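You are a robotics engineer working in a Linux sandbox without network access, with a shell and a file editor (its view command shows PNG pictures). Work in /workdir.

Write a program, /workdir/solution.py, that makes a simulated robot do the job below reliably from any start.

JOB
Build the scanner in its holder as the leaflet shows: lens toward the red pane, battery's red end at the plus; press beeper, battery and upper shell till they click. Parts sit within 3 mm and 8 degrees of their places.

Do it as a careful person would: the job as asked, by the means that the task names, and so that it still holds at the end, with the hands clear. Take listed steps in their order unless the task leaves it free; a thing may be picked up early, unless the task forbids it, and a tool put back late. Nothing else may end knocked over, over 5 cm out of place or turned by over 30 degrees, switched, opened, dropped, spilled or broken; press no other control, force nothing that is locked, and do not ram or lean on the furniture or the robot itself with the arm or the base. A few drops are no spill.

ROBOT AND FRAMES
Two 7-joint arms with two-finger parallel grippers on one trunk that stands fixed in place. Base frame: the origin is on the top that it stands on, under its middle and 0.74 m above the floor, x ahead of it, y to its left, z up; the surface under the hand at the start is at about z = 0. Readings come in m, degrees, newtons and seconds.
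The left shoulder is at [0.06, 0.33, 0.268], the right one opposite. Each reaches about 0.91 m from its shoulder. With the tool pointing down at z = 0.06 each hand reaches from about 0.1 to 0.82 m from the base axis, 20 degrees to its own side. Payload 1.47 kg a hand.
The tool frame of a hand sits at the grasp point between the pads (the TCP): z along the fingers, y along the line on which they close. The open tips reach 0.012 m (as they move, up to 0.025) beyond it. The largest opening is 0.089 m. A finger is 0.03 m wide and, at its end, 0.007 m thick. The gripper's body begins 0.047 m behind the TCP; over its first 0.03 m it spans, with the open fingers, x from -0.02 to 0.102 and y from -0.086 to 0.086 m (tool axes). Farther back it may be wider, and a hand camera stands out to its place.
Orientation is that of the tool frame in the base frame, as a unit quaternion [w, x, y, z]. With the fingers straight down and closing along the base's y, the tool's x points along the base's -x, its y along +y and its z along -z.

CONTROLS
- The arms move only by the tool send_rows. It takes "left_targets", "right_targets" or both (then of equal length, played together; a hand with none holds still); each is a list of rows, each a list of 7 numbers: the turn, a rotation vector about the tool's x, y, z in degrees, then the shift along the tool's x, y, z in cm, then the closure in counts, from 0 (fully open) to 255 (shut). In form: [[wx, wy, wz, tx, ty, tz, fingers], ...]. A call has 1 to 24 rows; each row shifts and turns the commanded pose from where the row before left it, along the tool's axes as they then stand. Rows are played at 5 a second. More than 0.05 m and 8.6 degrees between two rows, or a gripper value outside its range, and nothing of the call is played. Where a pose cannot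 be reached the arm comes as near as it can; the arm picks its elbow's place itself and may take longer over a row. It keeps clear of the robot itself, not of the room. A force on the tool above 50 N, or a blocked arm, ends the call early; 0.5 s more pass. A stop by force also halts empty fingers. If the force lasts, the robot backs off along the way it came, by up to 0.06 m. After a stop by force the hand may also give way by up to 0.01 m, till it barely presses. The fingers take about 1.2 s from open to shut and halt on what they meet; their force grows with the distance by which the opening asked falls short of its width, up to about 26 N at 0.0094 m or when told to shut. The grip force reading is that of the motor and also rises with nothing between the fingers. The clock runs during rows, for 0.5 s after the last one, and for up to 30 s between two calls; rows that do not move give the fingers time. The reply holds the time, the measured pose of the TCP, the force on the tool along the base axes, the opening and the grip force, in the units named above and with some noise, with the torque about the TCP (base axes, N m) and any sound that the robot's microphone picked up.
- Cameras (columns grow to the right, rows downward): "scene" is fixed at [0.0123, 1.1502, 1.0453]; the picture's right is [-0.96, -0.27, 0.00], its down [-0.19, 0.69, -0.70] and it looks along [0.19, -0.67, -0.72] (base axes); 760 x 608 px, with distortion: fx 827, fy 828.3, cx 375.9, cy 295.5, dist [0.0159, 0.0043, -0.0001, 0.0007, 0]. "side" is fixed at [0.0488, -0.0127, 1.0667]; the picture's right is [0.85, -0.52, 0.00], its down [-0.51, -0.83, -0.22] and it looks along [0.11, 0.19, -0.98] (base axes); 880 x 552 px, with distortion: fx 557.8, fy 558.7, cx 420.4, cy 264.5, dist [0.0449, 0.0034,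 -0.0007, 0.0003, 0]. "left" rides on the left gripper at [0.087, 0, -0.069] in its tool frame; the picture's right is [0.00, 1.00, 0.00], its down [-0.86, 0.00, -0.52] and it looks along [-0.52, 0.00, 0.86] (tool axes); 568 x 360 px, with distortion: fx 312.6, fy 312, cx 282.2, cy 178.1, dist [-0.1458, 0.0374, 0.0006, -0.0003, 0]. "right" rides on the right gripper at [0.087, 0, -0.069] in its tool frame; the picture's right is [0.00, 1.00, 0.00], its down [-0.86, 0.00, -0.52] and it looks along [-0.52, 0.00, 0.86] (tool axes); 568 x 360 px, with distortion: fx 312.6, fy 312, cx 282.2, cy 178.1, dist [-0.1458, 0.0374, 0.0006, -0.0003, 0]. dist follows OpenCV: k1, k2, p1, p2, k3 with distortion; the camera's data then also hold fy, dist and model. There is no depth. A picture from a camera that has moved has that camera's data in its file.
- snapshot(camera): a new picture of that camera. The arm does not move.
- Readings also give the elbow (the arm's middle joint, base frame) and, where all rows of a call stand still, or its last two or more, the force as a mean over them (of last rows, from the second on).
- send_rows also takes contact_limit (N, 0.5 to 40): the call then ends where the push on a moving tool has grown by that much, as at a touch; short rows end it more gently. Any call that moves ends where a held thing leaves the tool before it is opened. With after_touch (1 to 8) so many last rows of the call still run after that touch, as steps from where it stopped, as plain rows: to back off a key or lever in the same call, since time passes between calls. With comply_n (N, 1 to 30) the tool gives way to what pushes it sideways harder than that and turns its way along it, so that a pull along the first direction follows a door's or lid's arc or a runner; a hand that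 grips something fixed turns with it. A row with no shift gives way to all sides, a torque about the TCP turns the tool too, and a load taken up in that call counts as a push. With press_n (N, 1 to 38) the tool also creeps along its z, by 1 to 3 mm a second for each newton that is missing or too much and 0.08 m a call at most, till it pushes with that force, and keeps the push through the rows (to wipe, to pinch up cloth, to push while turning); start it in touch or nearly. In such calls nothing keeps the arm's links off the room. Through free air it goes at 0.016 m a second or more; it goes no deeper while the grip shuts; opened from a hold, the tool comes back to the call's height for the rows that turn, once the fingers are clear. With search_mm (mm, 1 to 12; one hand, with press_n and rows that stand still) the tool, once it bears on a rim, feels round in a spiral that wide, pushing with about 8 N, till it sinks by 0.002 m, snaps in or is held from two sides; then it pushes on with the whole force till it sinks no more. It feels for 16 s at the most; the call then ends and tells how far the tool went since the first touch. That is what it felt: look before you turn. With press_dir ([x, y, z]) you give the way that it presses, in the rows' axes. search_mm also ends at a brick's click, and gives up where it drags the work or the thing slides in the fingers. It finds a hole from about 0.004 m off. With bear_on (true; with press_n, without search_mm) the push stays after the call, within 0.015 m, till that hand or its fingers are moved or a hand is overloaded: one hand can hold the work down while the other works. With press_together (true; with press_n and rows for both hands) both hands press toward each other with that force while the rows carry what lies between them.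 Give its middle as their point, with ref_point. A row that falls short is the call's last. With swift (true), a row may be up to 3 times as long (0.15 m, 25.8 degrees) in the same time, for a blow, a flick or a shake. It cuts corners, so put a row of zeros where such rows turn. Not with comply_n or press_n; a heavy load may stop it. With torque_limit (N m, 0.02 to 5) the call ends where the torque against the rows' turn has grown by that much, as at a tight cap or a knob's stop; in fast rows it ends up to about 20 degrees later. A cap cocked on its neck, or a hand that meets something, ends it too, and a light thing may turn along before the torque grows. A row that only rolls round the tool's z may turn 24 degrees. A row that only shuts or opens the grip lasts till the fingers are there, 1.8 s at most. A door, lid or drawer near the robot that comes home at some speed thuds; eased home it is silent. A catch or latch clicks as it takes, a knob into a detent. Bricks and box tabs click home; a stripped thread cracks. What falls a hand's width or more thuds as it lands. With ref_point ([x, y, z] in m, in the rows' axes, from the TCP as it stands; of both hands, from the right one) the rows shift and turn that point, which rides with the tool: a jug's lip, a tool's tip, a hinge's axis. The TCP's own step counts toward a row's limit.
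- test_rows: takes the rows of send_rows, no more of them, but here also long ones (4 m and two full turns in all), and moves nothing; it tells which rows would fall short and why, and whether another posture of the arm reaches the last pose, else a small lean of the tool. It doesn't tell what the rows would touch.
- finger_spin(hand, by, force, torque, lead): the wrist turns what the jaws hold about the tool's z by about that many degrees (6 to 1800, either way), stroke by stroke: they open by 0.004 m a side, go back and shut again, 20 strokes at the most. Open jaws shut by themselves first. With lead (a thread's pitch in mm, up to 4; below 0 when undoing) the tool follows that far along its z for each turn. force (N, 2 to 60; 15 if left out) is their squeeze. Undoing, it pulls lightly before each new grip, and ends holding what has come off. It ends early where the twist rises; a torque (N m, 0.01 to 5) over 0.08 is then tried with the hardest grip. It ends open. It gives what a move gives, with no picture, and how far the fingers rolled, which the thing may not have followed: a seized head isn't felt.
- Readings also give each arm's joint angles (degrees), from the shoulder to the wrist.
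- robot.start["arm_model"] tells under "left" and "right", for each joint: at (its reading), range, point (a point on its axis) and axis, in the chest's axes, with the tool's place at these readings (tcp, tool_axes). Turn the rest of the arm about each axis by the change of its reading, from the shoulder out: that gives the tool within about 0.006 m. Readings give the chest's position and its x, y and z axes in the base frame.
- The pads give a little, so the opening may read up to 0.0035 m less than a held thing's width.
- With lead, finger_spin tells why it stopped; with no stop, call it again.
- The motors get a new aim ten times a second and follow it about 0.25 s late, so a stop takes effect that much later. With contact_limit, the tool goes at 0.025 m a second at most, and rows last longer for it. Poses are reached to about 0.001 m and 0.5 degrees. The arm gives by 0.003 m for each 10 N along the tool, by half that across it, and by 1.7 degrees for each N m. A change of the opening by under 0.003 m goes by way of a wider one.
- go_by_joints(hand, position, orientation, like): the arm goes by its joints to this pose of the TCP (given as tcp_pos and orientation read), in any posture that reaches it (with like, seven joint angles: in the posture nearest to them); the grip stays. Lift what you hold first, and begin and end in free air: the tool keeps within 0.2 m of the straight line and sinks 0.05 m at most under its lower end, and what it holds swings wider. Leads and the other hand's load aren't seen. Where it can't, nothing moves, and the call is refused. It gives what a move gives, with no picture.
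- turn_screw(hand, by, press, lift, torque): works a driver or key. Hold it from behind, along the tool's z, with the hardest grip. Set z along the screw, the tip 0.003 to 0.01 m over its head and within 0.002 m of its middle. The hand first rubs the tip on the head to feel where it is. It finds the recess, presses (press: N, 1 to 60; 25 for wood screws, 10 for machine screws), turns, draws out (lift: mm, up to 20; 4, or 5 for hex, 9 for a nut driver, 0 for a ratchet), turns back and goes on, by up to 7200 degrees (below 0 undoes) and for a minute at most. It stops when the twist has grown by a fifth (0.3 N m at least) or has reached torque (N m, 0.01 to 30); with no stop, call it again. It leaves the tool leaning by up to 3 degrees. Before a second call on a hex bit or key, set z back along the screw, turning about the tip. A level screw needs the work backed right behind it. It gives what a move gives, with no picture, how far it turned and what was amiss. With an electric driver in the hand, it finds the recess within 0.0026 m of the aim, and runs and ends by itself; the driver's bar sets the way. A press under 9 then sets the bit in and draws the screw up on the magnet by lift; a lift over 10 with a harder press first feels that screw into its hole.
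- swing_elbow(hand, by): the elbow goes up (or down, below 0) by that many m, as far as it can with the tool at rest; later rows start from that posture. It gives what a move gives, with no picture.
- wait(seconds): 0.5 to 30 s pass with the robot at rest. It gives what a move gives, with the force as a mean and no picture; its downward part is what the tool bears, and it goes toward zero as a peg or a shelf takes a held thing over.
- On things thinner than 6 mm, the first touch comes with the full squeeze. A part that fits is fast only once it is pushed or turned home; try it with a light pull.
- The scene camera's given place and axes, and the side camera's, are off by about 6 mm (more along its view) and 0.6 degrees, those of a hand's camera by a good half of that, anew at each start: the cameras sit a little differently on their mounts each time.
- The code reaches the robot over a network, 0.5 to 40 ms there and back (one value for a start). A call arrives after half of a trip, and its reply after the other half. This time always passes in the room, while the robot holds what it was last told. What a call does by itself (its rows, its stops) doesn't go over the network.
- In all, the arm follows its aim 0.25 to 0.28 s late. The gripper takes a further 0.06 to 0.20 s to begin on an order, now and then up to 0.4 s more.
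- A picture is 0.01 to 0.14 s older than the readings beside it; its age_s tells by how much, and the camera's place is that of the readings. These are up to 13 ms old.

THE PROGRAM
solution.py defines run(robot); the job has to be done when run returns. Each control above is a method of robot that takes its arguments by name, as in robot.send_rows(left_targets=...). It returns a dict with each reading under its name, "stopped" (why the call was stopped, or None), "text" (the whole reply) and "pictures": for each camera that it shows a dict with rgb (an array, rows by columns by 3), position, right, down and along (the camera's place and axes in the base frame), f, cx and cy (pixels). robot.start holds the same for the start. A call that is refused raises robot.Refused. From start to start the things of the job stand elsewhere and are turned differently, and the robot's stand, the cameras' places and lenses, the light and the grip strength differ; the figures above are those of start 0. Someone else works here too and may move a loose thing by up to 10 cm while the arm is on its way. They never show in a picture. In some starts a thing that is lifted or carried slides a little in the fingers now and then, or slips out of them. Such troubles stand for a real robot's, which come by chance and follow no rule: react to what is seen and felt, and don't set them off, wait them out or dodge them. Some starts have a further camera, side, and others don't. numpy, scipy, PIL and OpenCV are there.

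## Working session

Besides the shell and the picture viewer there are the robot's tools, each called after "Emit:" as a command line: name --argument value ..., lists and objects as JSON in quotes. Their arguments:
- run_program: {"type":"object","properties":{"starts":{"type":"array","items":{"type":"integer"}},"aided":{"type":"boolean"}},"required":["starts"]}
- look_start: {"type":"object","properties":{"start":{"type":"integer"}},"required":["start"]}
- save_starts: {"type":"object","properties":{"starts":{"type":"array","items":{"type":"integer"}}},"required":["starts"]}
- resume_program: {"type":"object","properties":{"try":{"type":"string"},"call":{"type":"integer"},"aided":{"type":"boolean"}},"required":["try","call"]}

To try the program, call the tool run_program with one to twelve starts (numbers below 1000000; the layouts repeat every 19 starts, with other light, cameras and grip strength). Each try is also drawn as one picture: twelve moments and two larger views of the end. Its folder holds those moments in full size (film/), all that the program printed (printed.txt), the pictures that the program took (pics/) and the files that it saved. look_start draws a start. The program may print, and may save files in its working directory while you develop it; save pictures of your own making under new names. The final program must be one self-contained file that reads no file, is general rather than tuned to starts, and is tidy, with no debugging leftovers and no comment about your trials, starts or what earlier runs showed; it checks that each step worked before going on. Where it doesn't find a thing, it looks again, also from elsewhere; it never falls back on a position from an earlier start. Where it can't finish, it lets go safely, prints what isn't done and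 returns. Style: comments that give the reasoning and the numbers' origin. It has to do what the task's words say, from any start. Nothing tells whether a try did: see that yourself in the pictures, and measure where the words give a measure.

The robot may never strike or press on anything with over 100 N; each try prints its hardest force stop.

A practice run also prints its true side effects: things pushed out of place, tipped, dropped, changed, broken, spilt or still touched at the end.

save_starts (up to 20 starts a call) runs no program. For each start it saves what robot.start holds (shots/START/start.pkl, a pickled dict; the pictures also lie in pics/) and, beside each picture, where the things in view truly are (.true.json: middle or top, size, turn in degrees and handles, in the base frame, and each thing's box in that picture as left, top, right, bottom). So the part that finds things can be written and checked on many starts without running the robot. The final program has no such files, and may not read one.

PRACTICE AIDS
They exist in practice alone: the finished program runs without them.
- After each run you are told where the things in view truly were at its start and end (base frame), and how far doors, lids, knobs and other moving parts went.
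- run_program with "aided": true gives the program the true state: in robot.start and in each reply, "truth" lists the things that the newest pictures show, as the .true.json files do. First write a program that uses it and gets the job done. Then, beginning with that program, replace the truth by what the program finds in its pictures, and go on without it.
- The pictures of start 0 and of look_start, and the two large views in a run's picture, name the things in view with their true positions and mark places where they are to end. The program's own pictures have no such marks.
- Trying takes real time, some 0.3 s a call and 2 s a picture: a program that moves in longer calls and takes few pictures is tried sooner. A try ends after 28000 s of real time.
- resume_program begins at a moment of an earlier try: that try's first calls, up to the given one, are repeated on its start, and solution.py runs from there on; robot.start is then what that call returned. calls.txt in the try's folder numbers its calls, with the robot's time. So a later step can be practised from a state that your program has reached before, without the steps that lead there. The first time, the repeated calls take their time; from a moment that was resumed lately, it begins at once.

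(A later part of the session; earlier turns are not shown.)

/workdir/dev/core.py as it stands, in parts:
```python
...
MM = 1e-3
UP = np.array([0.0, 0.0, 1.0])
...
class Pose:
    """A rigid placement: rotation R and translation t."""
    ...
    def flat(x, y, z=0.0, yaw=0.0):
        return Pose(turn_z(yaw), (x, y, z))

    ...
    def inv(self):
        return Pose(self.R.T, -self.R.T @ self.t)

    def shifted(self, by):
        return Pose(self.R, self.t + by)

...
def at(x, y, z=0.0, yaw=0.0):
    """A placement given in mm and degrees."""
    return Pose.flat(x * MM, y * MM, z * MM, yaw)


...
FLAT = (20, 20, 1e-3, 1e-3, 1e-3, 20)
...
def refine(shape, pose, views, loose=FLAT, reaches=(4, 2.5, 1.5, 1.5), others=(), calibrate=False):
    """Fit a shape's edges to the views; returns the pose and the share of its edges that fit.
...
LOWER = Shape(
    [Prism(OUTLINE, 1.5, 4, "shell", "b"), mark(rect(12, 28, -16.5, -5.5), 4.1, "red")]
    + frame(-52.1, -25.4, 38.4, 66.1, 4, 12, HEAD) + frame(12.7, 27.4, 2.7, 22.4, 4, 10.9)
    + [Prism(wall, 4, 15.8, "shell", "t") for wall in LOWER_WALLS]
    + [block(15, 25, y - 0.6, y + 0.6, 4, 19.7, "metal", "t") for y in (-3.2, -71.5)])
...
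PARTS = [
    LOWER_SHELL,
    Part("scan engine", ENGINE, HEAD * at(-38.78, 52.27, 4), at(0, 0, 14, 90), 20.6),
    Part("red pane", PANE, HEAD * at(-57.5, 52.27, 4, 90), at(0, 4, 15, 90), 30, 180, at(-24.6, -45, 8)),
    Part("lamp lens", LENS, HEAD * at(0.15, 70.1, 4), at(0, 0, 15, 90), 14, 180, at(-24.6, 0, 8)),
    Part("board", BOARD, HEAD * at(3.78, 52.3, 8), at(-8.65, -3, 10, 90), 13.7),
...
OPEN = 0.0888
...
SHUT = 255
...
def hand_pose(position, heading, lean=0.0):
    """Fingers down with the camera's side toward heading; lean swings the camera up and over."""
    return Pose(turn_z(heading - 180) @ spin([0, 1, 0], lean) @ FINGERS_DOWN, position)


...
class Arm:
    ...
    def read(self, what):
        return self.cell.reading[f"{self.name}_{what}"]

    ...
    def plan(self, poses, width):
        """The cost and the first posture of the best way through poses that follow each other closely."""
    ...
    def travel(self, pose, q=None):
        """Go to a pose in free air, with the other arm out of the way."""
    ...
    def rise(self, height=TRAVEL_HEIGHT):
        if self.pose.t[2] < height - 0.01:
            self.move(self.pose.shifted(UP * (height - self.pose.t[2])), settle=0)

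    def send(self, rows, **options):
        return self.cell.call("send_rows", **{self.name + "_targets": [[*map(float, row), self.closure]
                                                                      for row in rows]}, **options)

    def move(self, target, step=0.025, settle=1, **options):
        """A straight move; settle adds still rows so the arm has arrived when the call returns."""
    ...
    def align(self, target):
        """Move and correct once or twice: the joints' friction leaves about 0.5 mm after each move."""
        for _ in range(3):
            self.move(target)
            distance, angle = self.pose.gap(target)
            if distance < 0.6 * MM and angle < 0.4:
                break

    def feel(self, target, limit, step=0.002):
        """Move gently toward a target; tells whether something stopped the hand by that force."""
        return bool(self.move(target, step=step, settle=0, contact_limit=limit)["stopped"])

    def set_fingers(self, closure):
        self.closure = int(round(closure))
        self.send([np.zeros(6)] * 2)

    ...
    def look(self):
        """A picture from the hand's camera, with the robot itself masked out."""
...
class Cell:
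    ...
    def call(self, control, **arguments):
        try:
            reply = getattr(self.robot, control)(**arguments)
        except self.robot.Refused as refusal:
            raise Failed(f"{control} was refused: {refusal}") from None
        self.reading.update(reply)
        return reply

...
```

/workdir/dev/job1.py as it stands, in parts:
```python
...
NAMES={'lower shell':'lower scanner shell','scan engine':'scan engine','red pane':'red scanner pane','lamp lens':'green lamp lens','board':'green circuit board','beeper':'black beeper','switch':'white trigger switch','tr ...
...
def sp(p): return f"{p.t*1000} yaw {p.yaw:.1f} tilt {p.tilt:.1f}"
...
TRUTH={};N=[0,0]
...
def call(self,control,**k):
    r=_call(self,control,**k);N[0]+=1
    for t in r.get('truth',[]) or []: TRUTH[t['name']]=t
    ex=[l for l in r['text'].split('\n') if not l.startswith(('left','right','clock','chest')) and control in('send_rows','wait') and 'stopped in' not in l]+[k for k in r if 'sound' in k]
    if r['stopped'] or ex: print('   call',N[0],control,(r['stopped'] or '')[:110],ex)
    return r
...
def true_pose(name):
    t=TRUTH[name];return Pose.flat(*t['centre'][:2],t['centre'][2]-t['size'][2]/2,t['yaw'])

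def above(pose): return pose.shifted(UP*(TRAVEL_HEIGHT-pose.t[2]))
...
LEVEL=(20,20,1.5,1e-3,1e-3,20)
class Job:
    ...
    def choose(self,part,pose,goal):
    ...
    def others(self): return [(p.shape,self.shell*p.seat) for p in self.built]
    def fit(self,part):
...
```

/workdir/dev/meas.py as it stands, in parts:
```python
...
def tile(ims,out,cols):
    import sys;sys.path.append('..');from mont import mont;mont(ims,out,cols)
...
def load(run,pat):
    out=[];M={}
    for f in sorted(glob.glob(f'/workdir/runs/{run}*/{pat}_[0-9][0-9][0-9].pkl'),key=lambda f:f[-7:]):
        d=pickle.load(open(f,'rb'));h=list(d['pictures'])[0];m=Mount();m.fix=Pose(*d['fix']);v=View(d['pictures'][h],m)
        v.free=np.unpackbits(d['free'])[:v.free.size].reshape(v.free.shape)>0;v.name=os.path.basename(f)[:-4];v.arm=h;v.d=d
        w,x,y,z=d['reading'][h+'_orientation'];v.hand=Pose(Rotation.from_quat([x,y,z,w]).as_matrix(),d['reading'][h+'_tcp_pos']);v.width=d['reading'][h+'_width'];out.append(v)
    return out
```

View /tmp/a.png

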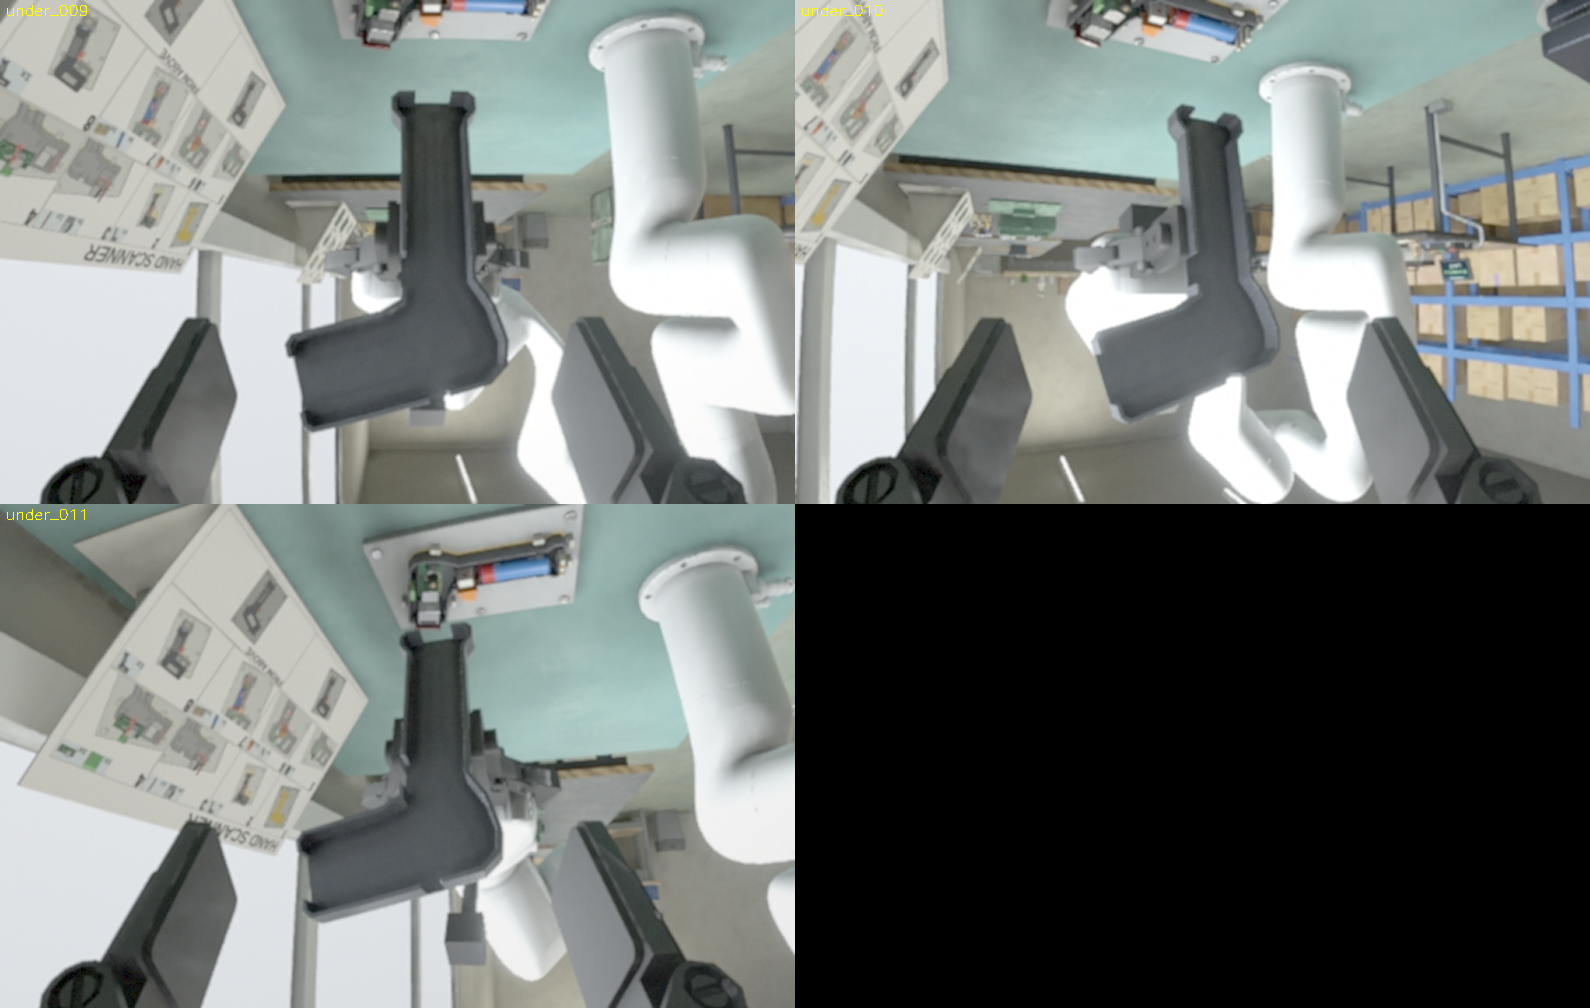

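```bash
cd /workdir/dev; python - <<'E'
from meas import *
V=load('011_start6','lowershell')+load('011_start9','lowershell')+load('011_start6','scanengine')+load('011_start6','trigger')
print([v.name for v in V])
ims=[]
for v in [V[i] for i in (1,4,7,10)]:
    ims.append(cv2.resize((255*(v.rgb[0:300,100:480,::-1]/255.)**.45).astype(np.uint8),None,fx=2.3,fy=2.3,interpolation=cv2.INTER_CUBIC))
tile(ims,'/tmp/a.png',2)
E
```

```text
['lowershell_016', 'lowershell_017', 'lowershell_018', 'lowershell_019', 'lowershell_020', 'lowershell_021', 'lowershell_017', 'lowershell_018', 'lowershell_019', 'lowershell_020', 'lowershell_021', 'lowershell_022', 'scanengine_022', 'scanengine_023', 'scanengine_024', 'scanengine_025', 'scanengine_026', 'scanengine_027', 'trigger_059', 'trigger_060', 'trigger_061', 'trigger_062', 'trigger_063', 'trigger_064']
```

View /tmp/a.png

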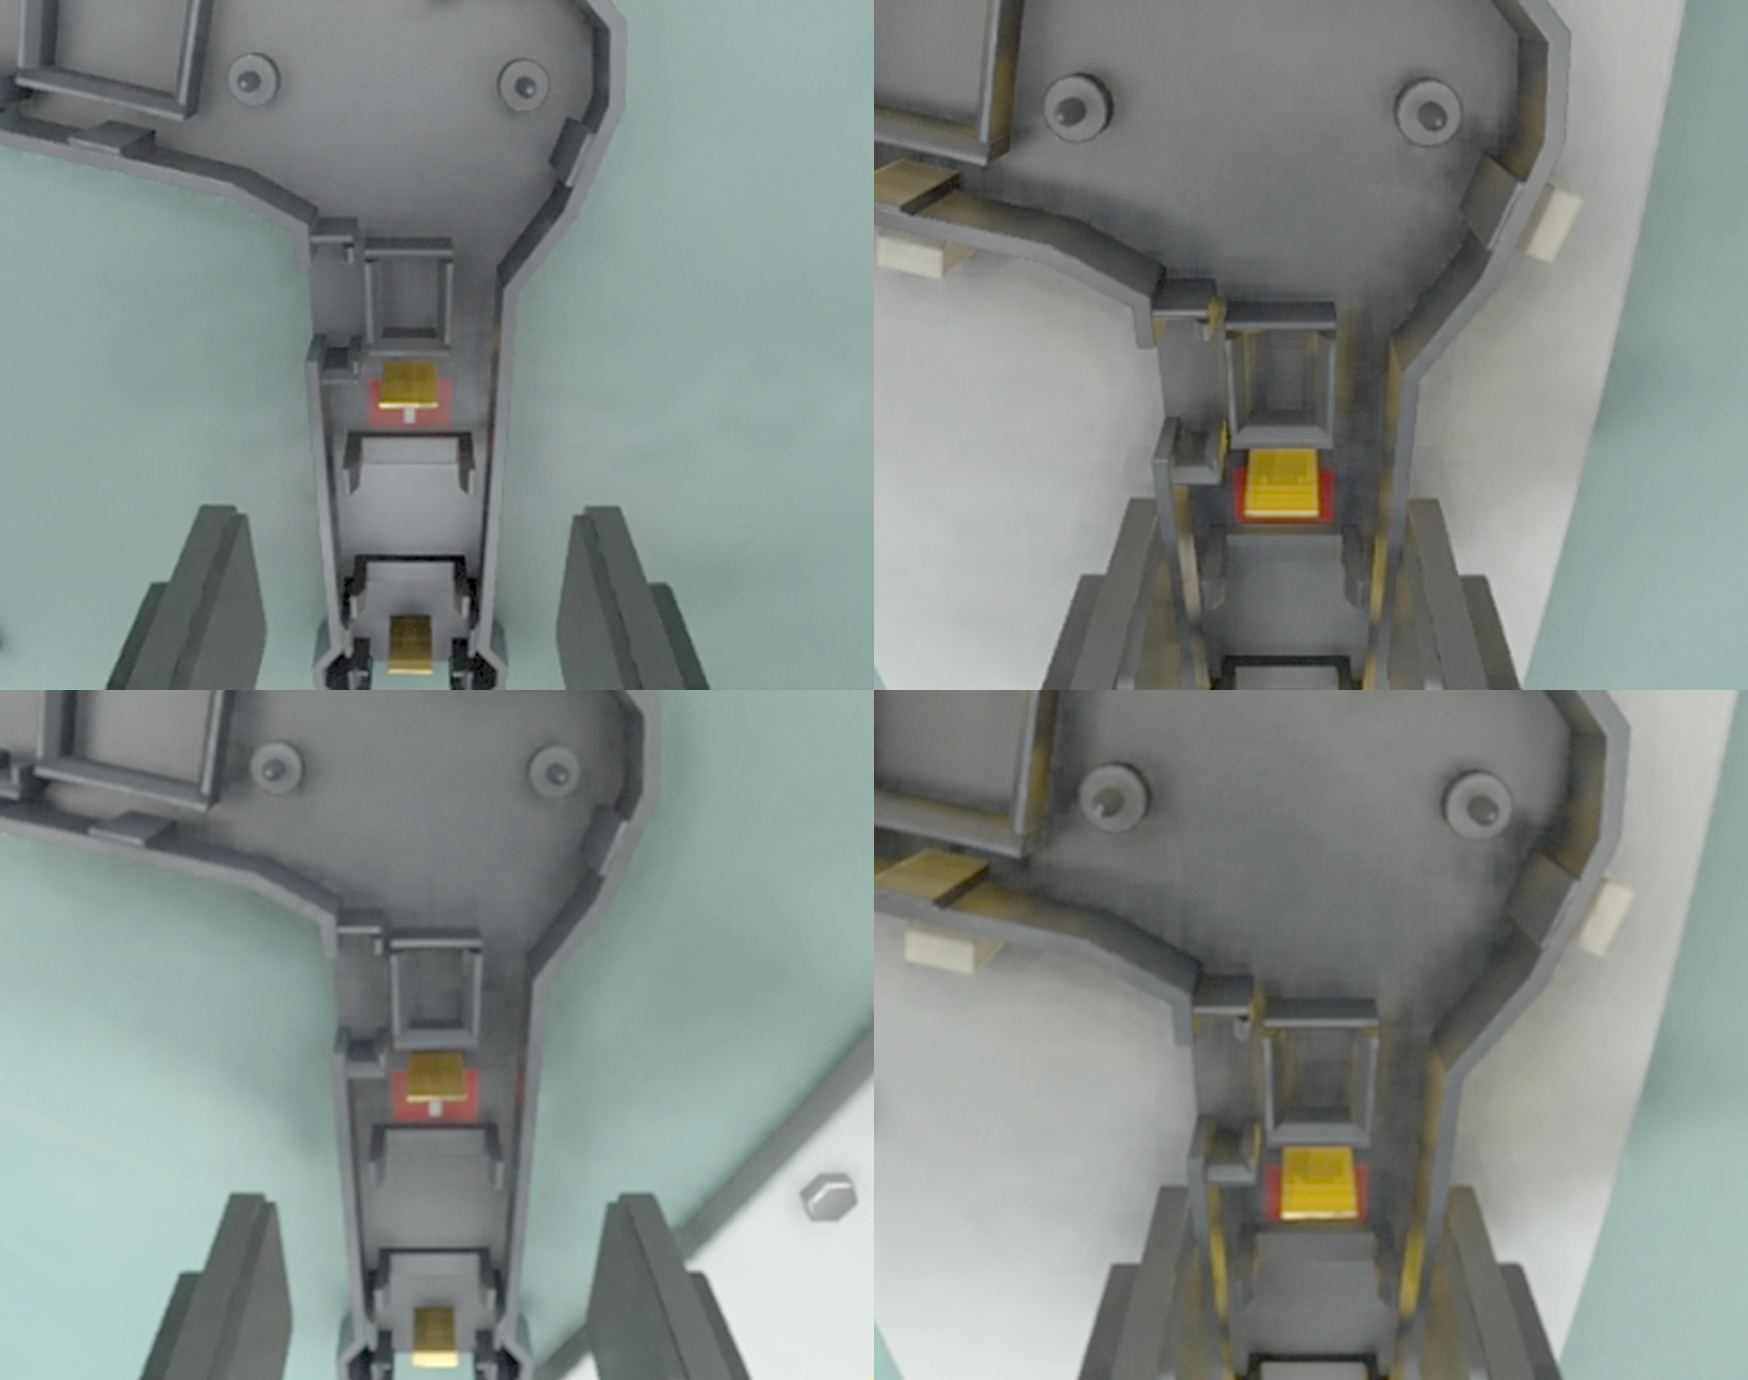

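```bash
cd /workdir/dev; cat > x2.py <<'E'

def run(robot):
    S=pickle.load(open('/workdir/runs/011_start6/state267.pk','rb'));first=pickle.load(open(f'/workdir/shots/6/start.pkl','rb'));first['arm_model']=S['model']
    robot.start=first;job=Job(robot);job.cell.call('wait',seconds=0.5);TRUTH.update(S['truth']);N[0]=268
    job.holder=Pose(*S['holder']);job.shell=Pose(*S['shell']);job.cell.leaflet=Pose(*S['leaf'])
    for a,f,r,c in zip(job.arms,S['fix'],S['rest'],S['closure']): a.mount.fix=Pose(*f);a.rest=r;a.closure=c
    job.built=PARTS[1:9];job.fit(PARTS[9]);self=job;part=PARTS[10];L,R=job.arms
    pose=true_pose(NAMES[part.name]);goal=self.shell*at(0,0,15.8)
    cost,arm,h,pose,q1,q2=self.choose(part,pose,goal);print(arm.name,round(cost,1),q1,q2)
    arm.closure=100;arm.travel(above(goal*h),q2);V=[]
    for dx,dz in ((-.03,0),(0,-.03),(0.03,-.03)):
        arm.move(above(goal*h).shifted(UP*dz)*Pose(t=(dx,0,0)));V.append(arm.look('full'))
        print(sp(refine(LOWER,self.shell,V[-1:],FLAT,(3,2,1.5),self.others())[0]))
    self.shell,s=refine(LOWER,Pose(self.shell.R,[*self.shell.t[:2],.0123]),V,FLAT,(3,2,1.5),self.others());print('shell',sp(self.shell),s);goal=self.shell*at(0,0,15.8)
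    arm.travel(above(pose*h),q1)
    arm.move(above(pose*h)*Pose(t=(-0.04,0,0.02)));v1=arm.look(part.name)
    arm.move((pose*h).shifted(UP*0.03));v2=arm.look(part.name)
    pose,s=refine(part.shape,pose,[v1,v2],LEVEL,(3,2,1.5,1.5));print('second',sp(pose),round(s,2))
    arm.align((pose*h).shifted(UP*0.016));hit=arm.feel(pose*h,5,0.003);arm.set_fingers(SHUT);arm.look(part.name)
    off=(h.inv().t-(arm.pose.inv()*pose).t)*(1,0,1);held=h.inv().shifted(-off)
    arm.travel(above(goal*h),q2)
    for dx,dy,yaw in [(0,0,0),(.8,0,0),(1.6,0,0),(-.8,0,0),(-1.6,0,0),(0,.8,0),(0,1.6,0),(0,-.8,0),(0,-1.6,0),(0,0,.7),(0,0,-.7),(.8,.8,0),(.8,-.8,0),(-.8,.8,0),(-.8,-.8,0),(0,0,0)]:
        t=goal*at(dx,dy,0,yaw)*held.inv();arm.move(t.shifted(UP*.016));arm.align(t.shifted(UP*0.0135));arm.look('probe');rel=lambda:sp(goal.inv()*arm.pose*held)
        print('PROBE',dx,dy,yaw,'from',rel())
        for lim in (3,10):
            hit=arm.feel(t.shifted(UP*0.002),lim,0.001);print('   ',lim,hit,rel(),arm.read('wrist_force'),arm.read('torque'))
            if not hit: break
        arm.move(arm.pose.shifted(UP*.012),step=.006,settle=0)
    print(TRUTH)
E
sed -i "s/if r\['stopped'\] or ex: print/if (r['stopped'] and 'as much as was asked' not in r['stopped']) or ex: print/" job1.py
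cat core.py job1.py x2.py > ../solution.py
```

```text
(no output)
```

Emit:
resume_program --try "011_start6" --call 267 --aided true

```text
start 6: the program ran to its end; ended at 517 s after 164 calls; force stops 0; side effects: shell upper is still touched; picture: runs/015_start6/film.png
truly, at the start (base frame, m): lower scanner shell middle [0.362, 0.441, 0.011], turned 68.0 degrees; red scanner pane middle [0.253, 0.071, 0.02], turned -93.0 degrees; green lamp lens middle [0.298, 0.069, 0.02], turned -93.0 degrees; charging contact plate middle [0.343, 0.067, 0.02], turned -93.0 degrees; scan engine middle [0.113, 0.032, 0.011], turned 154.0 degrees; green circuit board middle [0.491, 0.029, 0.009], turned 53.0 degrees; white trigger switch middle [0.213, -0.164, 0.011], turned 76.0 degrees; orange trigger middle [0.37, -0.076, 0.011], turned -34.0 degrees; black beeper middle [0.316, -0.069, 0.008], turned -102.0 degrees; blue battery middle [0.295, 0.015, 0.017], turned -93.0 degrees; upper scanner shell middle [0.097, 0.592, 0.009], turned -95.0 degrees; small parts rack middle [0.297, 0.044, 0.008], turned -93.0 degrees; leaflet middle [0.61, 0.295, 0.133], turned -92.0 degrees
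truly, at the end (base frame, m): lower scanner shell middle [0.306, 0.25, 0.023], turned -90.0 degrees; green lamp lens middle [0.373, 0.233, 0.029], turned -105.0 degrees; charging contact plate middle [0.223, 0.23, 0.029], turned -90.0 degrees; green circuit board middle [0.355, 0.233, 0.03], turned -105.0 degrees; white trigger switch middle [0.318, 0.231, 0.028], turned -90.0 degrees; orange trigger middle [0.318, 0.25, 0.028], turned -90.0 degrees; black beeper middle [0.35, 0.225, 0.03], turned 166.0 degrees; blue battery middle [0.269, 0.231, 0.029], turned -91.0 degrees; upper scanner shell middle [0.305, 0.249, 0.059], turned -89.0 degrees; small parts rack middle [0.297, 0.046, 0.008], turned -92.0 degrees; leaflet middle [0.61, 0.295, 0.133], turned -92.0 degrees
04, -0.05, 0.0]
    10 False [-1.01  0.24  4.88] yaw 0.0 tilt 0.6 [-0.7, 0.5, 7.0] [0.16, -0.1, 0.02]
PROBE 0 0 0 from [ 0.49 -0.3  13.09] yaw -0.1 tilt 0.1
    3 True [ 0.79 -0.01 10.19] yaw -0.1 tilt 0.1 [0.3, 0.2, 0.8] [0.0, -0.05, -0.01]
    10 True [ 0.65  0.09 10.25] yaw 0.4 tilt 0.3 [0.3, -0.4, 1.8] [0.01, -0.06, -0.01]
{'lower scanner shell': {'name': 'lower scanner shell', 'centre': [0.306, 0.25, 0.023], 'size': [0.104, 0.175, 0.022], 'yaw': -90.0, 'tilt': 0, 'foot_top_z': [0.012, 0.034]}, 'red scanner pane': {'name': 'red scanner pane', 'centre': [0.371, 0.292, 0.029], 'size': [0.03, 0.004, 0.023], 'yaw': -15.0, 'tilt': 0, 'foot_top_z': [0.017, 0.04]}, 'green lamp lens': {'name': 'green lamp lens', 'centre': [0.373, 0.233, 0.029], 'size': [0.014, 0.004, 0.023], 'yaw': -105.0, 'tilt': 5, 'foot_top_z': [0.017, 0.04]}, 'charging contact plate': {'name': 'charging contact plate', 'centre': [0.223, 0.23, 0.029], 'size': [0.024, 0.004, 0.023], 'yaw': -90.0, 'tilt': 0, 'foot_top_z': [0.017, 0.04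]}, 'scan engine': {'name': 'scan engine', 'centre': [0.366, 0.274, 0.028], 'size': [0.021, 0.022, 0.022], 'yaw': -105.0, 'tilt': 0, 'foot_top_z': [0.017, 0.039]}, 'green circuit board': {'name': 'green circuit board', 'centre': [0.355, 0.233, 0.03], 'size': [0.051, 0.025, 0.017], 'yaw': -105.0, 'tilt': 0, 'foot_top_z': [0.021, 0.038]}, 'white trigger switch': {'name': 'white trigger switch', 'centre': [0.318, 0.231, 0.028], 'size': [0.009, 0.014, 0.021], 'yaw': -90.0, 'tilt': 0, 'foot_top_z': [0.017, 0.038]}, 'orange trigger': {'name': 'orange trigger', 'centre': [0.318, 0.25, 0.028], 'size': [0.017, 0.022, 0.022], 'yaw': -90.0, 'tilt': 1, 'foot_top_z': [0.017, 0.039]}, 'black beeper': {'name': 'black beeper', 'centre': [0.35, 0.225, 0.03], 'size': [0.011, 0.011, 0.016], 'yaw': 166.0, 'tilt': 0, 'foot_top_z': [0.023, 0.038]}, 'blue battery': {'name': 'blue battery', 'centre': [0.269, 0.231, 0.029], 'size': [0.018, 0.065, 0.018], 'yaw': -91.0, 'tilt': 20, 'foot_top_z': [0.017, 0.041]}, 'upper scanner shell': {'name': 'upper scanner shell', 'centre': [0.305, 0.25, 0.059], 'size': [0.104, 0.175, 0.017], 'yaw': -89.0, 'tilt': 1, 'foot_top_z': [0.049, 0.069]}, 'small parts rack': {'name': 'small parts rack', 'centre': [0.297, 0.046, 0.008], 'size': [0.11, 0.14, 0.016], 'yaw': -92.0, 'tilt': 0, 'foot_top_z': [0.0, 0.016]}, 'leaflet': {'name': 'leaflet', 'centre': [0.61, 0.295, 0.133], 'size': [0.42, 0.193, 0.265], 'yaw': -92.0, 'tilt': 0, 'foot_top_z': [0.0, 0.265]}}
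```

```bash
cd /workdir; cut -c1-200 runs/015_start6/printed.txt | sed -n '14,80p'
```

```text
seated [-0.17 -0.71 -0.38] yaw 1.0 tilt 2.4 0.78
TRUE {'name': 'charging contact plate', 'centre': [0.223, 0.23, 0.029], 'size': [0.024, 0.004, 0.023], 'yaw': -90.0, 'tilt': 0, 'foot_top_z': [0.017, 0.04]} want [223.85 229.72  17.02] yaw -89.4 tilt 
left 1.6 [-92.39 -40.08   9.48 168.58   7.8   51.38 -95.  ] [ 25.27 -36.14  -2.7  166.68  -2.09  49.45  25.  ]
[306.29 250.44  13.02] yaw -89.8 tilt 0.0
[306.33 250.24  13.02] yaw -89.9 tilt 0.0
[306.59 250.28  13.02] yaw -89.9 tilt 0.0
shell [306.19 250.29  12.3 ] yaw -89.9 tilt 0.0 0.8193752088088068
second [ 96.82 592.17  -0.28] yaw -94.8 tilt 0.0 0.76
PROBE 0 0 0 from [-0.49 -0.42 13.67] yaw 0.0 tilt 0.3
    3 True [ 0.01  0.5  11.61] yaw 0.0 tilt 0.1 [-0.4, 0.3, 0.4] [-0.01, -0.01, 0.03]
    10 True [-0.59 -0.06 10.49] yaw 0.0 tilt 0.2 [-0.5, 0.5, 2.3] [0.05, 0.07, 0.01]
PROBE 0.8 0 0 from [ 1.15  0.39 13.65] yaw 0.0 tilt 0.3
    3 True [ 1.19  1.27 11.35] yaw 0.0 tilt 0.4 [0.0, -0.2, 1.2] [0.08, -0.08, -0.02]
    10 True [ 1.59  0.13 10.47] yaw 0.1 tilt 0.4 [0.9, 0.9, 2.5] [0.08, -0.14, 0.06]
PROBE 1.6 0 0 from [ 1.55  0.05 13.17] yaw 0.0 tilt 0.3
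    3 True [ 1.71  0.97 10.47] yaw 0.1 tilt 0.5 [0.5, -0.2, 1.3] [0.09, -0.08, 0.03]
    10 True [ 1.83  1.05 10.35] yaw 0.1 tilt 0.2 [0.6, 0.4, 1.5] [0.08, -0.09, 0.01]
PROBE -0.8 0 0 from [-1.05 -0.38 13.39] yaw -0.1 tilt 0.3
    3 True [-0.65  0.8  10.95] yaw -0.1 tilt 0.2 [0.3, -0.9, 0.8] [-0.01, -0.05, -0.05]
    10 False [-0.33 -0.81  1.87] yaw -0.1 tilt 0.5 [-0.8, -1.8, -0.7] [-0.06, 0.02, 0.05]
PROBE -1.6 0 0 from [-1.25 -0.32 13.11] yaw -0.1 tilt 0.2
    3 True [-1.75  0.6  12.05] yaw -0.1 tilt 0.5 [0.9, -0.5, 1.7] [-0.02, 0.14, 0.01]
    10 True [-1.77  0.4  10.53] yaw 0.1 tilt 0.3 [-0.8, 0.1, 1.2] [-0.02, 0.15, -0.02]
PROBE 0 0.8 0 from [ 0.01  0.86 13.73] yaw 0.4 tilt 0.3
    3 True [ 0.21  1.24 10.59] yaw 0.4 tilt 0.1 [-0.2, 0.2, 1.3] [0.01, 0.13, 0.02]
    10 True [ 0.31  1.61 10.35] yaw -0.2 tilt 0.1 [0.0, 0.2, 0.2] [-0.04, 0.05, -0.03]
PROBE 0 1.6 0 from [ 0.21  1.37 13.97] yaw 0.4 tilt 0.0
    3 True [ 0.01  1.61 10.75] yaw 0.4 tilt 0.1 [-0.7, 0.6, -0.4] [-0.02, 0.05, 0.03]
    10 True [ 0.31  2.75 10.43] yaw -0.2 tilt 0.2 [0.7, -0.5, 1.2] [0.02, 0.06, -0.02]
PROBE 0 -0.8 0 from [ 0.37 -0.28 13.01] yaw 0.0 tilt 0.2
    3 True [ 0.63 -0.23 10.39] yaw 0.0 tilt 0.3 [0.2, 0.4, 0.8] [0.01, -0.01, -0.01]
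    10 True [ 0.51 -0.38 10.35] yaw 0.0 tilt 0.3 [0.1, 0.5, 1.2] [0.02, -0.04, 0.01]
PROBE 0 -1.6 0 from [-0.44 -2.18 12.51] yaw 0.0 tilt 0.2
    3 True [ 0.11 -1.96 11.49] yaw 0.1 tilt 0.4 [-0.5, -0.4, 0.9] [-0.02, -0.12, 0.02]
    10 True [-0.29 -1.38 10.45] yaw -0.1 tilt 0.4 [0.9, -0.5, 2.0] [-0.03, -0.15, -0.06]
PROBE 0 0 0.7 from [-0.07  0.36 13.55] yaw 0.4 tilt 0.4
    3 True [ 0.27  0.27 10.83] yaw 0.5 tilt 0.3 [0.0, -0.2, 1.3] [0.02, 0.13, 0.03]
    10 True [ 0.45  0.83 10.23] yaw 0.7 tilt 0.2 [-0.7, -0.1, 0.5] [0.02, 0.06, -0.01]
PROBE 0 0 -0.7 from [ 0.21 -0.21 12.91] yaw -0.8 tilt 0.3
    3 True [ 0.69  1.13 10.97] yaw -0.8 tilt 0.3 [-0.6, 0.1, 1.0] [0.06, -0.1, 0.02]
    10 True [ 0.27  0.46 10.19] yaw -0.6 tilt 0.1 [0.7, -0.3, 0.4] [0.0, -0.1, -0.01]
PROBE 0.8 0.8 0 from [ 0.95  1.29 13.65] yaw -0.1 tilt 0.2
    3 True [ 0.93  1.75 10.45] yaw 0.1 tilt 0.2 [-0.1, -0.8, 2.2] [0.02, 0.13, 0.0]
    10 True [ 0.99  1.47 10.15] yaw 0.0 tilt 0.4 [0.3, -0.4, -0.2] [0.0, 0.02, 0.03]
PROBE 0.8 -0.8 0 from [ 1.19 -1.03 13.25] yaw 0.0 tilt 0.3
    3 True [ 1.47  0.39 10.67] yaw 0.2 tilt 0.4 [0.7, 0.8, -0.3] [0.04, -0.09, 0.04]
    10 True [ 1.09  0.07 10.05] yaw 0.2 tilt 0.2 [0.2, -0.4, 0.2] [0.04, -0.05, 0.02]
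PROBE -0.8 0.8 0 from [-0.83  0.88 13.13] yaw -0.2 tilt 0.1
    3 True [-0.43  1.26  9.99] yaw -0.2 tilt 0.3 [0.1, -0.5, 2.0] [-0.04, 0.17, -0.01]
    10 True [-1.03  1.1   9.97] yaw 0.0 tilt 0.0 [-0.3, 0.1, 0.6] [-0.01, 0.1, 0.04]
PROBE -0.8 -0.8 0 from [-1.11 -0.7  13.79] yaw -0.1 tilt 0.1
    3 True [-0.71  0.2   5.09] yaw -0.1 tilt 0.1 [-1.1, 0.1, -0.2] [0.04, -0.05, 0.0]
    10 False [-1.01  0.24  4.88] yaw 0.0 tilt 0.6 [-0.7, 0.5, 7.0] [0.16, -0.1, 0.02]
PROBE 0 0 0 from [ 0.49 -0.3  13.09] yaw -0.1 tilt 0.1
    3 True [ 0.79 -0.01 10.19] yaw -0.1 tilt 0.1 [0.3, 0.2, 0.8] [0.0, -0.05, -0.01]
    10 True [ 0.65  0.09 10.25] yaw 0.4 tilt 0.3 [0.3, -0.4, 1.8] [0.01, -0.06, -0.01]
{'lower scanner shell': {'name': 'lower scanner shell', 'centre': [0.306, 0.25, 0.023], 'size': [0.104, 0.175, 0.022], 'yaw': -90.0, 'tilt': 0, 'foot_top_z': [0.012, 0.034]}, 'red scanner pane': {'nam
```

```bash
cd /workdir/dev; cat > x3.py <<'E'

def run(robot):
    job=Job(robot);L,R=job.arms;out=[]
    for a in job.arms: a.rise(.32);a.rest=a.q
    for a in job.arms: a.rest=a.plan([hand_pose((.26,.53*a.side,.25),45*a.side)],OPEN)[1]
    job.cell.leaflet=Pose.flat(.508,.07,0,-90);rng=np.random.default_rng(0)
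    def rows(arm,legs):
        R=arm.pose.R;return [np.r_[R.T@t,100*R.T@s] for t,s in legs]
    Z=np.zeros(3)
    def err(arm,t):
        p=arm.pose;return np.r_[(p((0,0,.035))-t((0,0,.035)))*1000,Rotation.from_matrix(p.R@t.R.T).as_rotvec(degrees=True)]
    def delta(arm,t): p=arm.pose;return Rotation.from_matrix(t.R@p.R.T).as_rotvec(degrees=True),t.t-p.t
    for arm in job.arms:
        for P,hd in (((.3,.05,.12),0),((.35,.2,.12),75),((.24,-.05,.12),-100)):
            base=hand_pose(P,hd);arm.travel(base.shifted(UP*.04))
            for strat in 'AABBCCDD':
                t=base.shifted(np.r_[rng.uniform(-3,3,2),0]*MM);arm.move(base.shifted(UP*.03),settle=0);E=[]
                if strat=='A':
                    for g in (.009,.006,.003,0): arm.move(t.shifted(UP*g),step=.01);E.append(err(arm,t.shifted(UP*g)))
                if strat=='B':
                    arm.move(t);E.append(err(arm,t))
                    for k in range(3):
                        w,s=delta(arm,t);arm.send(rows(arm,[(w,s+UP*.003),(Z,Z),(Z,-UP*.0015),(Z,-UP*.0015),(Z,Z)]));E.append(err(arm,t))
                if strat=='C':
                    for k in range(4): arm.move(t);E.append(err(arm,t))
                if strat=='D':
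                    for i,g in enumerate((.009,.006,.003,0)):
                        w,s=delta(arm,t.shifted(UP*g));k=1 if i==0 else .5;s=s*(k,k,1);n=3 if i==0 else 2;arm.send(rows(arm,[(w*k/n,s/n)]*n+[(Z,Z)]));E.append(err(arm,t.shifted(UP*g)))
                arm.send(rows(arm,[(Z,-UP*.0015)]*2+[(Z,Z)]));E.append(err(arm,t.shifted(-UP*.003)))
                arm.send(rows(arm,[(Z,-UP*.0015)]*4+[(Z,Z)]));E.append(err(arm,t.shifted(-UP*.009)))
                out.append((arm.name,strat,np.array(E)))
    pickle.dump(out,open('align.pk','wb'))
    for s in 'ABCD':
        E=np.array([o[2] for o in out if o[1]==s]);print(s,'xy',np.sqrt((E[...,:2]**2).sum(-1).mean(0)),'z',E[...,2].std(0),'tilt',np.sqrt((E[...,3:5]**2).sum(-1).mean(0)),'yaw',np.sqrt((E[...,5]**2).mean(0)))
E
cat core.py job1.py x3.py > ../solution.py
```

```text
(no output)
```

Emit:
run_program --starts '[4]' --aided true

```text
start 4: the program ran to its end; ended at 419 s after 353 calls; force stops 0; side effects: none; picture: runs/016_start4/film.png
truly, at the start (base frame, m): lower scanner shell middle [0.396, 0.206, 0.011], turned 43.0 degrees; red scanner pane middle [0.268, -0.075, 0.02], turned -94.0 degrees; green lamp lens middle [0.313, -0.078, 0.02], turned -94.0 degrees; charging contact plate middle [0.357, -0.08, 0.02], turned -94.0 degrees; scan engine middle [0.141, -0.017, 0.011], turned 156.0 degrees; green circuit board middle [0.289, -0.271, 0.009], turned 171.0 degrees; white trigger switch middle [0.31, -0.319, 0.011], turned -104.0 degrees; orange trigger middle [0.458, -0.25, 0.011], turned -93.0 degrees; black beeper middle [0.161, -0.201, 0.008], turned -22.0 degrees; blue battery middle [0.309, -0.131, 0.017], turned -94.0 degrees; upper scanner shell middle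 [0.462, 0.436, 0.009], turned -145.0 degrees; leaflet middle [0.604, 0.07, 0.133], turned -90.0 degrees; small parts rack middle [0.311, -0.102, 0.008], turned -94.0 degrees
truly, at the end (base frame, m): lower scanner shell middle [0.396, 0.206, 0.011], turned 43.0 degrees; red scanner pane middle [0.268, -0.075, 0.02], turned -94.0 degrees; green lamp lens middle [0.313, -0.078, 0.02], turned -94.0 degrees; charging contact plate middle [0.357, -0.08, 0.02], turned -94.0 degrees; scan engine middle [0.141, -0.017, 0.011], turned 156.0 degrees; green circuit board middle [0.289, -0.271, 0.009], turned 171.0 degrees; white trigger switch middle [0.31, -0.319, 0.011], turned -104.0 degrees; orange trigger middle [0.458, -0.25, 0.011], turned -93.0 degrees; black beeper middle [0.161, -0.201, 0.008], turned -22.0 degrees; blue battery middle [0.309, -0.131, 0.017], turned -94.0 degrees; upper scanner shell middle [0.462, 0.436, 0.009], turned -145.0 degrees; small parts rack middle [0.311, -0.102, 0.008], turned -94.0 degrees; leaflet middle [0.604, 0.07, 0.133], turned -90.0 degrees
A xy [1.18 0.77 0.83 0.7  0.93 0.9 ] z [0.41 0.49 0.38 0.51 0.38 0.69] tilt [0.28 0.23 0.27 0.28 0.3  0.29] yaw [0.28 0.15 0.17 0.17 0.17 0.18]
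B xy [0.96 0.98 0.56 0.72 0.62 0.87] z [0.62 0.56 0.46 0.82 0.55 0.53] tilt [0.24 0.28 0.24 0.29 0.32 0.31] yaw [0.22 0.17 0.19 0.14 0.14 0.14]
C xy [0.94 0.57 0.8  0.73 0.77 0.78] z [0.75 0.59 0.41 0.44 0.61 0.77] tilt [0.24 0.27 0.27 0.25 0.24 0.25] yaw [0.25 0.18 0.19 0.21 0.24 0.24]
D xy [0.79 0.7  0.64 0.65 0.62 0.68] z [0.88 0.57 0.54 0.56 0.32 0.52] tilt [0.22 0.21 0.23 0.22 0.23 0.23] yaw [0.14 0.16 0.11 0.11 0.11 0.1 ]
```

```bash
cd /workdir; python - <<'E'
import pickle,glob,numpy as np
np.set_printoptions(suppress=True,precision=2,linewidth=170)
o=pickle.load(open(sorted(glob.glob('runs/*/align.pk'))[-1],'rb'))
for a,s,E in o[:8]+o[32:40]: print(a,s,' | '.join(f'{e[0]:+.1f} {e[1]:+.1f} {e[2]:+.1f} y{e[5]:+.1f}' for e in E))
E
```

```text
left A -1.3 -0.1 -0.1 y+0.5 | +0.7 +0.6 -0.5 y-0.1 | +1.0 +0.6 +0.3 y-0.1 | -0.2 -0.5 -0.1 y-0.1 | -1.2 -0.6 -0.3 y-0.1 | -1.1 -0.6 -0.8 y-0.1
left A -0.0 +1.1 +0.4 y+0.3 | +0.1 -0.3 +0.4 y-0.2 | +0.2 +0.9 -0.6 y-0.2 | -1.0 -0.4 +0.2 y+0.3 | -0.9 -0.3 +0.7 y+0.3 | -1.1 +0.3 +0.0 y+0.3
left B -0.2 +0.7 -0.8 y+0.2 | +1.2 -1.1 +0.4 y+0.3 | -0.4 +0.6 +0.2 y-0.3 | -0.7 -0.6 +1.2 y-0.2 | +0.4 -0.2 +0.4 y-0.2 | -0.7 -1.1 +0.2 y-0.2
left B -0.7 +0.0 +0.2 y+0.2 | +0.5 +0.1 +0.4 y-0.2 | +0.1 -0.2 +0.0 y-0.3 | +0.4 +0.1 -0.1 y+0.2 | -0.1 +0.5 +0.1 y+0.2 | +0.0 +0.2 -0.5 y+0.2
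left C +0.6 +1.2 +0.1 y+0.2 | -0.3 +0.3 -0.2 y-0.3 | +0.3 -0.8 -0.1 y-0.0 | +0.3 -0.7 -0.1 y-0.0 | +0.9 -0.3 -0.8 y-0.0 | -0.0 +0.4 -0.7 y-0.0
left C +0.7 -1.5 -0.4 y-0.0 | +0.1 -0.5 +0.8 y-0.0 | +0.4 +0.8 -0.7 y-0.0 | +0.3 +0.7 -0.7 y-0.0 | -0.8 +0.2 -0.3 y-0.0 | -0.8 +0.8 -0.7 y-0.0
left D -0.6 -0.3 -1.3 y-0.0 | +0.2 +0.2 +0.9 y+0.1 | +0.9 -0.2 +0.1 y+0.1 | +1.0 +0.2 +0.1 y+0.1 | +0.9 +0.0 -0.4 y+0.1 | -0.7 -0.2 +0.3 y-0.0
left D +1.0 -0.6 -1.2 y-0.2 | -0.3 -0.0 +0.5 y-0.3 | +0.2 -0.7 +0.4 y-0.0 | -0.1 +0.1 -1.1 y-0.0 | -0.0 -0.0 -0.7 y-0.0 | -0.7 -0.3 -0.6 y-0.0
right A +1.0 -0.8 -0.8 y+0.3 | +0.6 +1.0 +0.4 y-0.2 | -0.6 +0.6 -0.2 y+0.3 | -0.7 -0.3 +0.5 y-0.2 | -0.1 -1.4 +0.5 y-0.2 | +0.0 -1.0 +0.5 y-0.2
right A -0.4 -0.2 +0.0 y+0.3 | +0.7 +0.1 -0.5 y-0.2 | -0.3 -0.3 +0.7 y+0.3 | -0.1 -0.1 -0.4 y-0.2 | -0.3 -0.7 -0.4 y-0.2 | +0.3 +0.1 -0.3 y-0.2
right B +0.3 +0.0 -0.1 y+0.3 | +0.6 +0.4 -0.5 y-0.2 | -0.4 +0.1 +0.8 y+0.3 | -0.1 +0.1 -0.4 y-0.2 | +0.4 +0.6 -0.5 y-0.2 | +0.9 -0.8 -0.8 y-0.2
right B +0.0 +0.8 -2.0 y+0.3 | +0.3 -0.7 +0.8 y+0.3 | -0.6 +0.7 -0.6 y-0.2 | +0.3 +0.4 +0.7 y-0.2 | +0.4 -0.8 +0.5 y-0.2 | +0.4 -0.7 +0.7 y-0.2
right C +0.6 -0.3 -0.7 y+0.3 | -0.1 +0.4 +0.8 y+0.0 | +0.2 -1.0 -0.3 y+0.0 | -0.1 +1.4 +0.9 y+0.0 | -0.3 +0.9 +0.5 y+0.0 | -0.4 +0.3 +0.3 y+0.0
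right C -0.1 -0.4 -0.2 y+0.0 | -0.1 -0.4 -0.1 y+0.0 | +0.9 -0.0 +0.0 y-0.5 | -0.1 +0.6 -0.2 y+0.0 | +0.0 +0.7 +0.7 y+0.0 | +0.0 +1.1 +0.9 y+0.0
right D +0.2 -0.1 -0.7 y+0.0 | +0.3 +0.4 +0.1 y+0.0 | +0.5 +0.7 -1.3 y+0.0 | -0.2 +0.4 -0.2 y+0.0 | -0.3 +0.3 +0.1 y+0.0 | +0.6 +0.0 -0.5 y+0.0
right D -0.2 +0.2 +1.7 y+0.0 | +0.1 -0.1 -0.2 y+0.0 | -0.0 -0.5 +0.0 y+0.0 | -0.3 -0.0 +0.2 y+0.0 | -0.6 -0.6 -0.1 y+0.0 | -0.5 -0.4 -0.9 y+0.0
```

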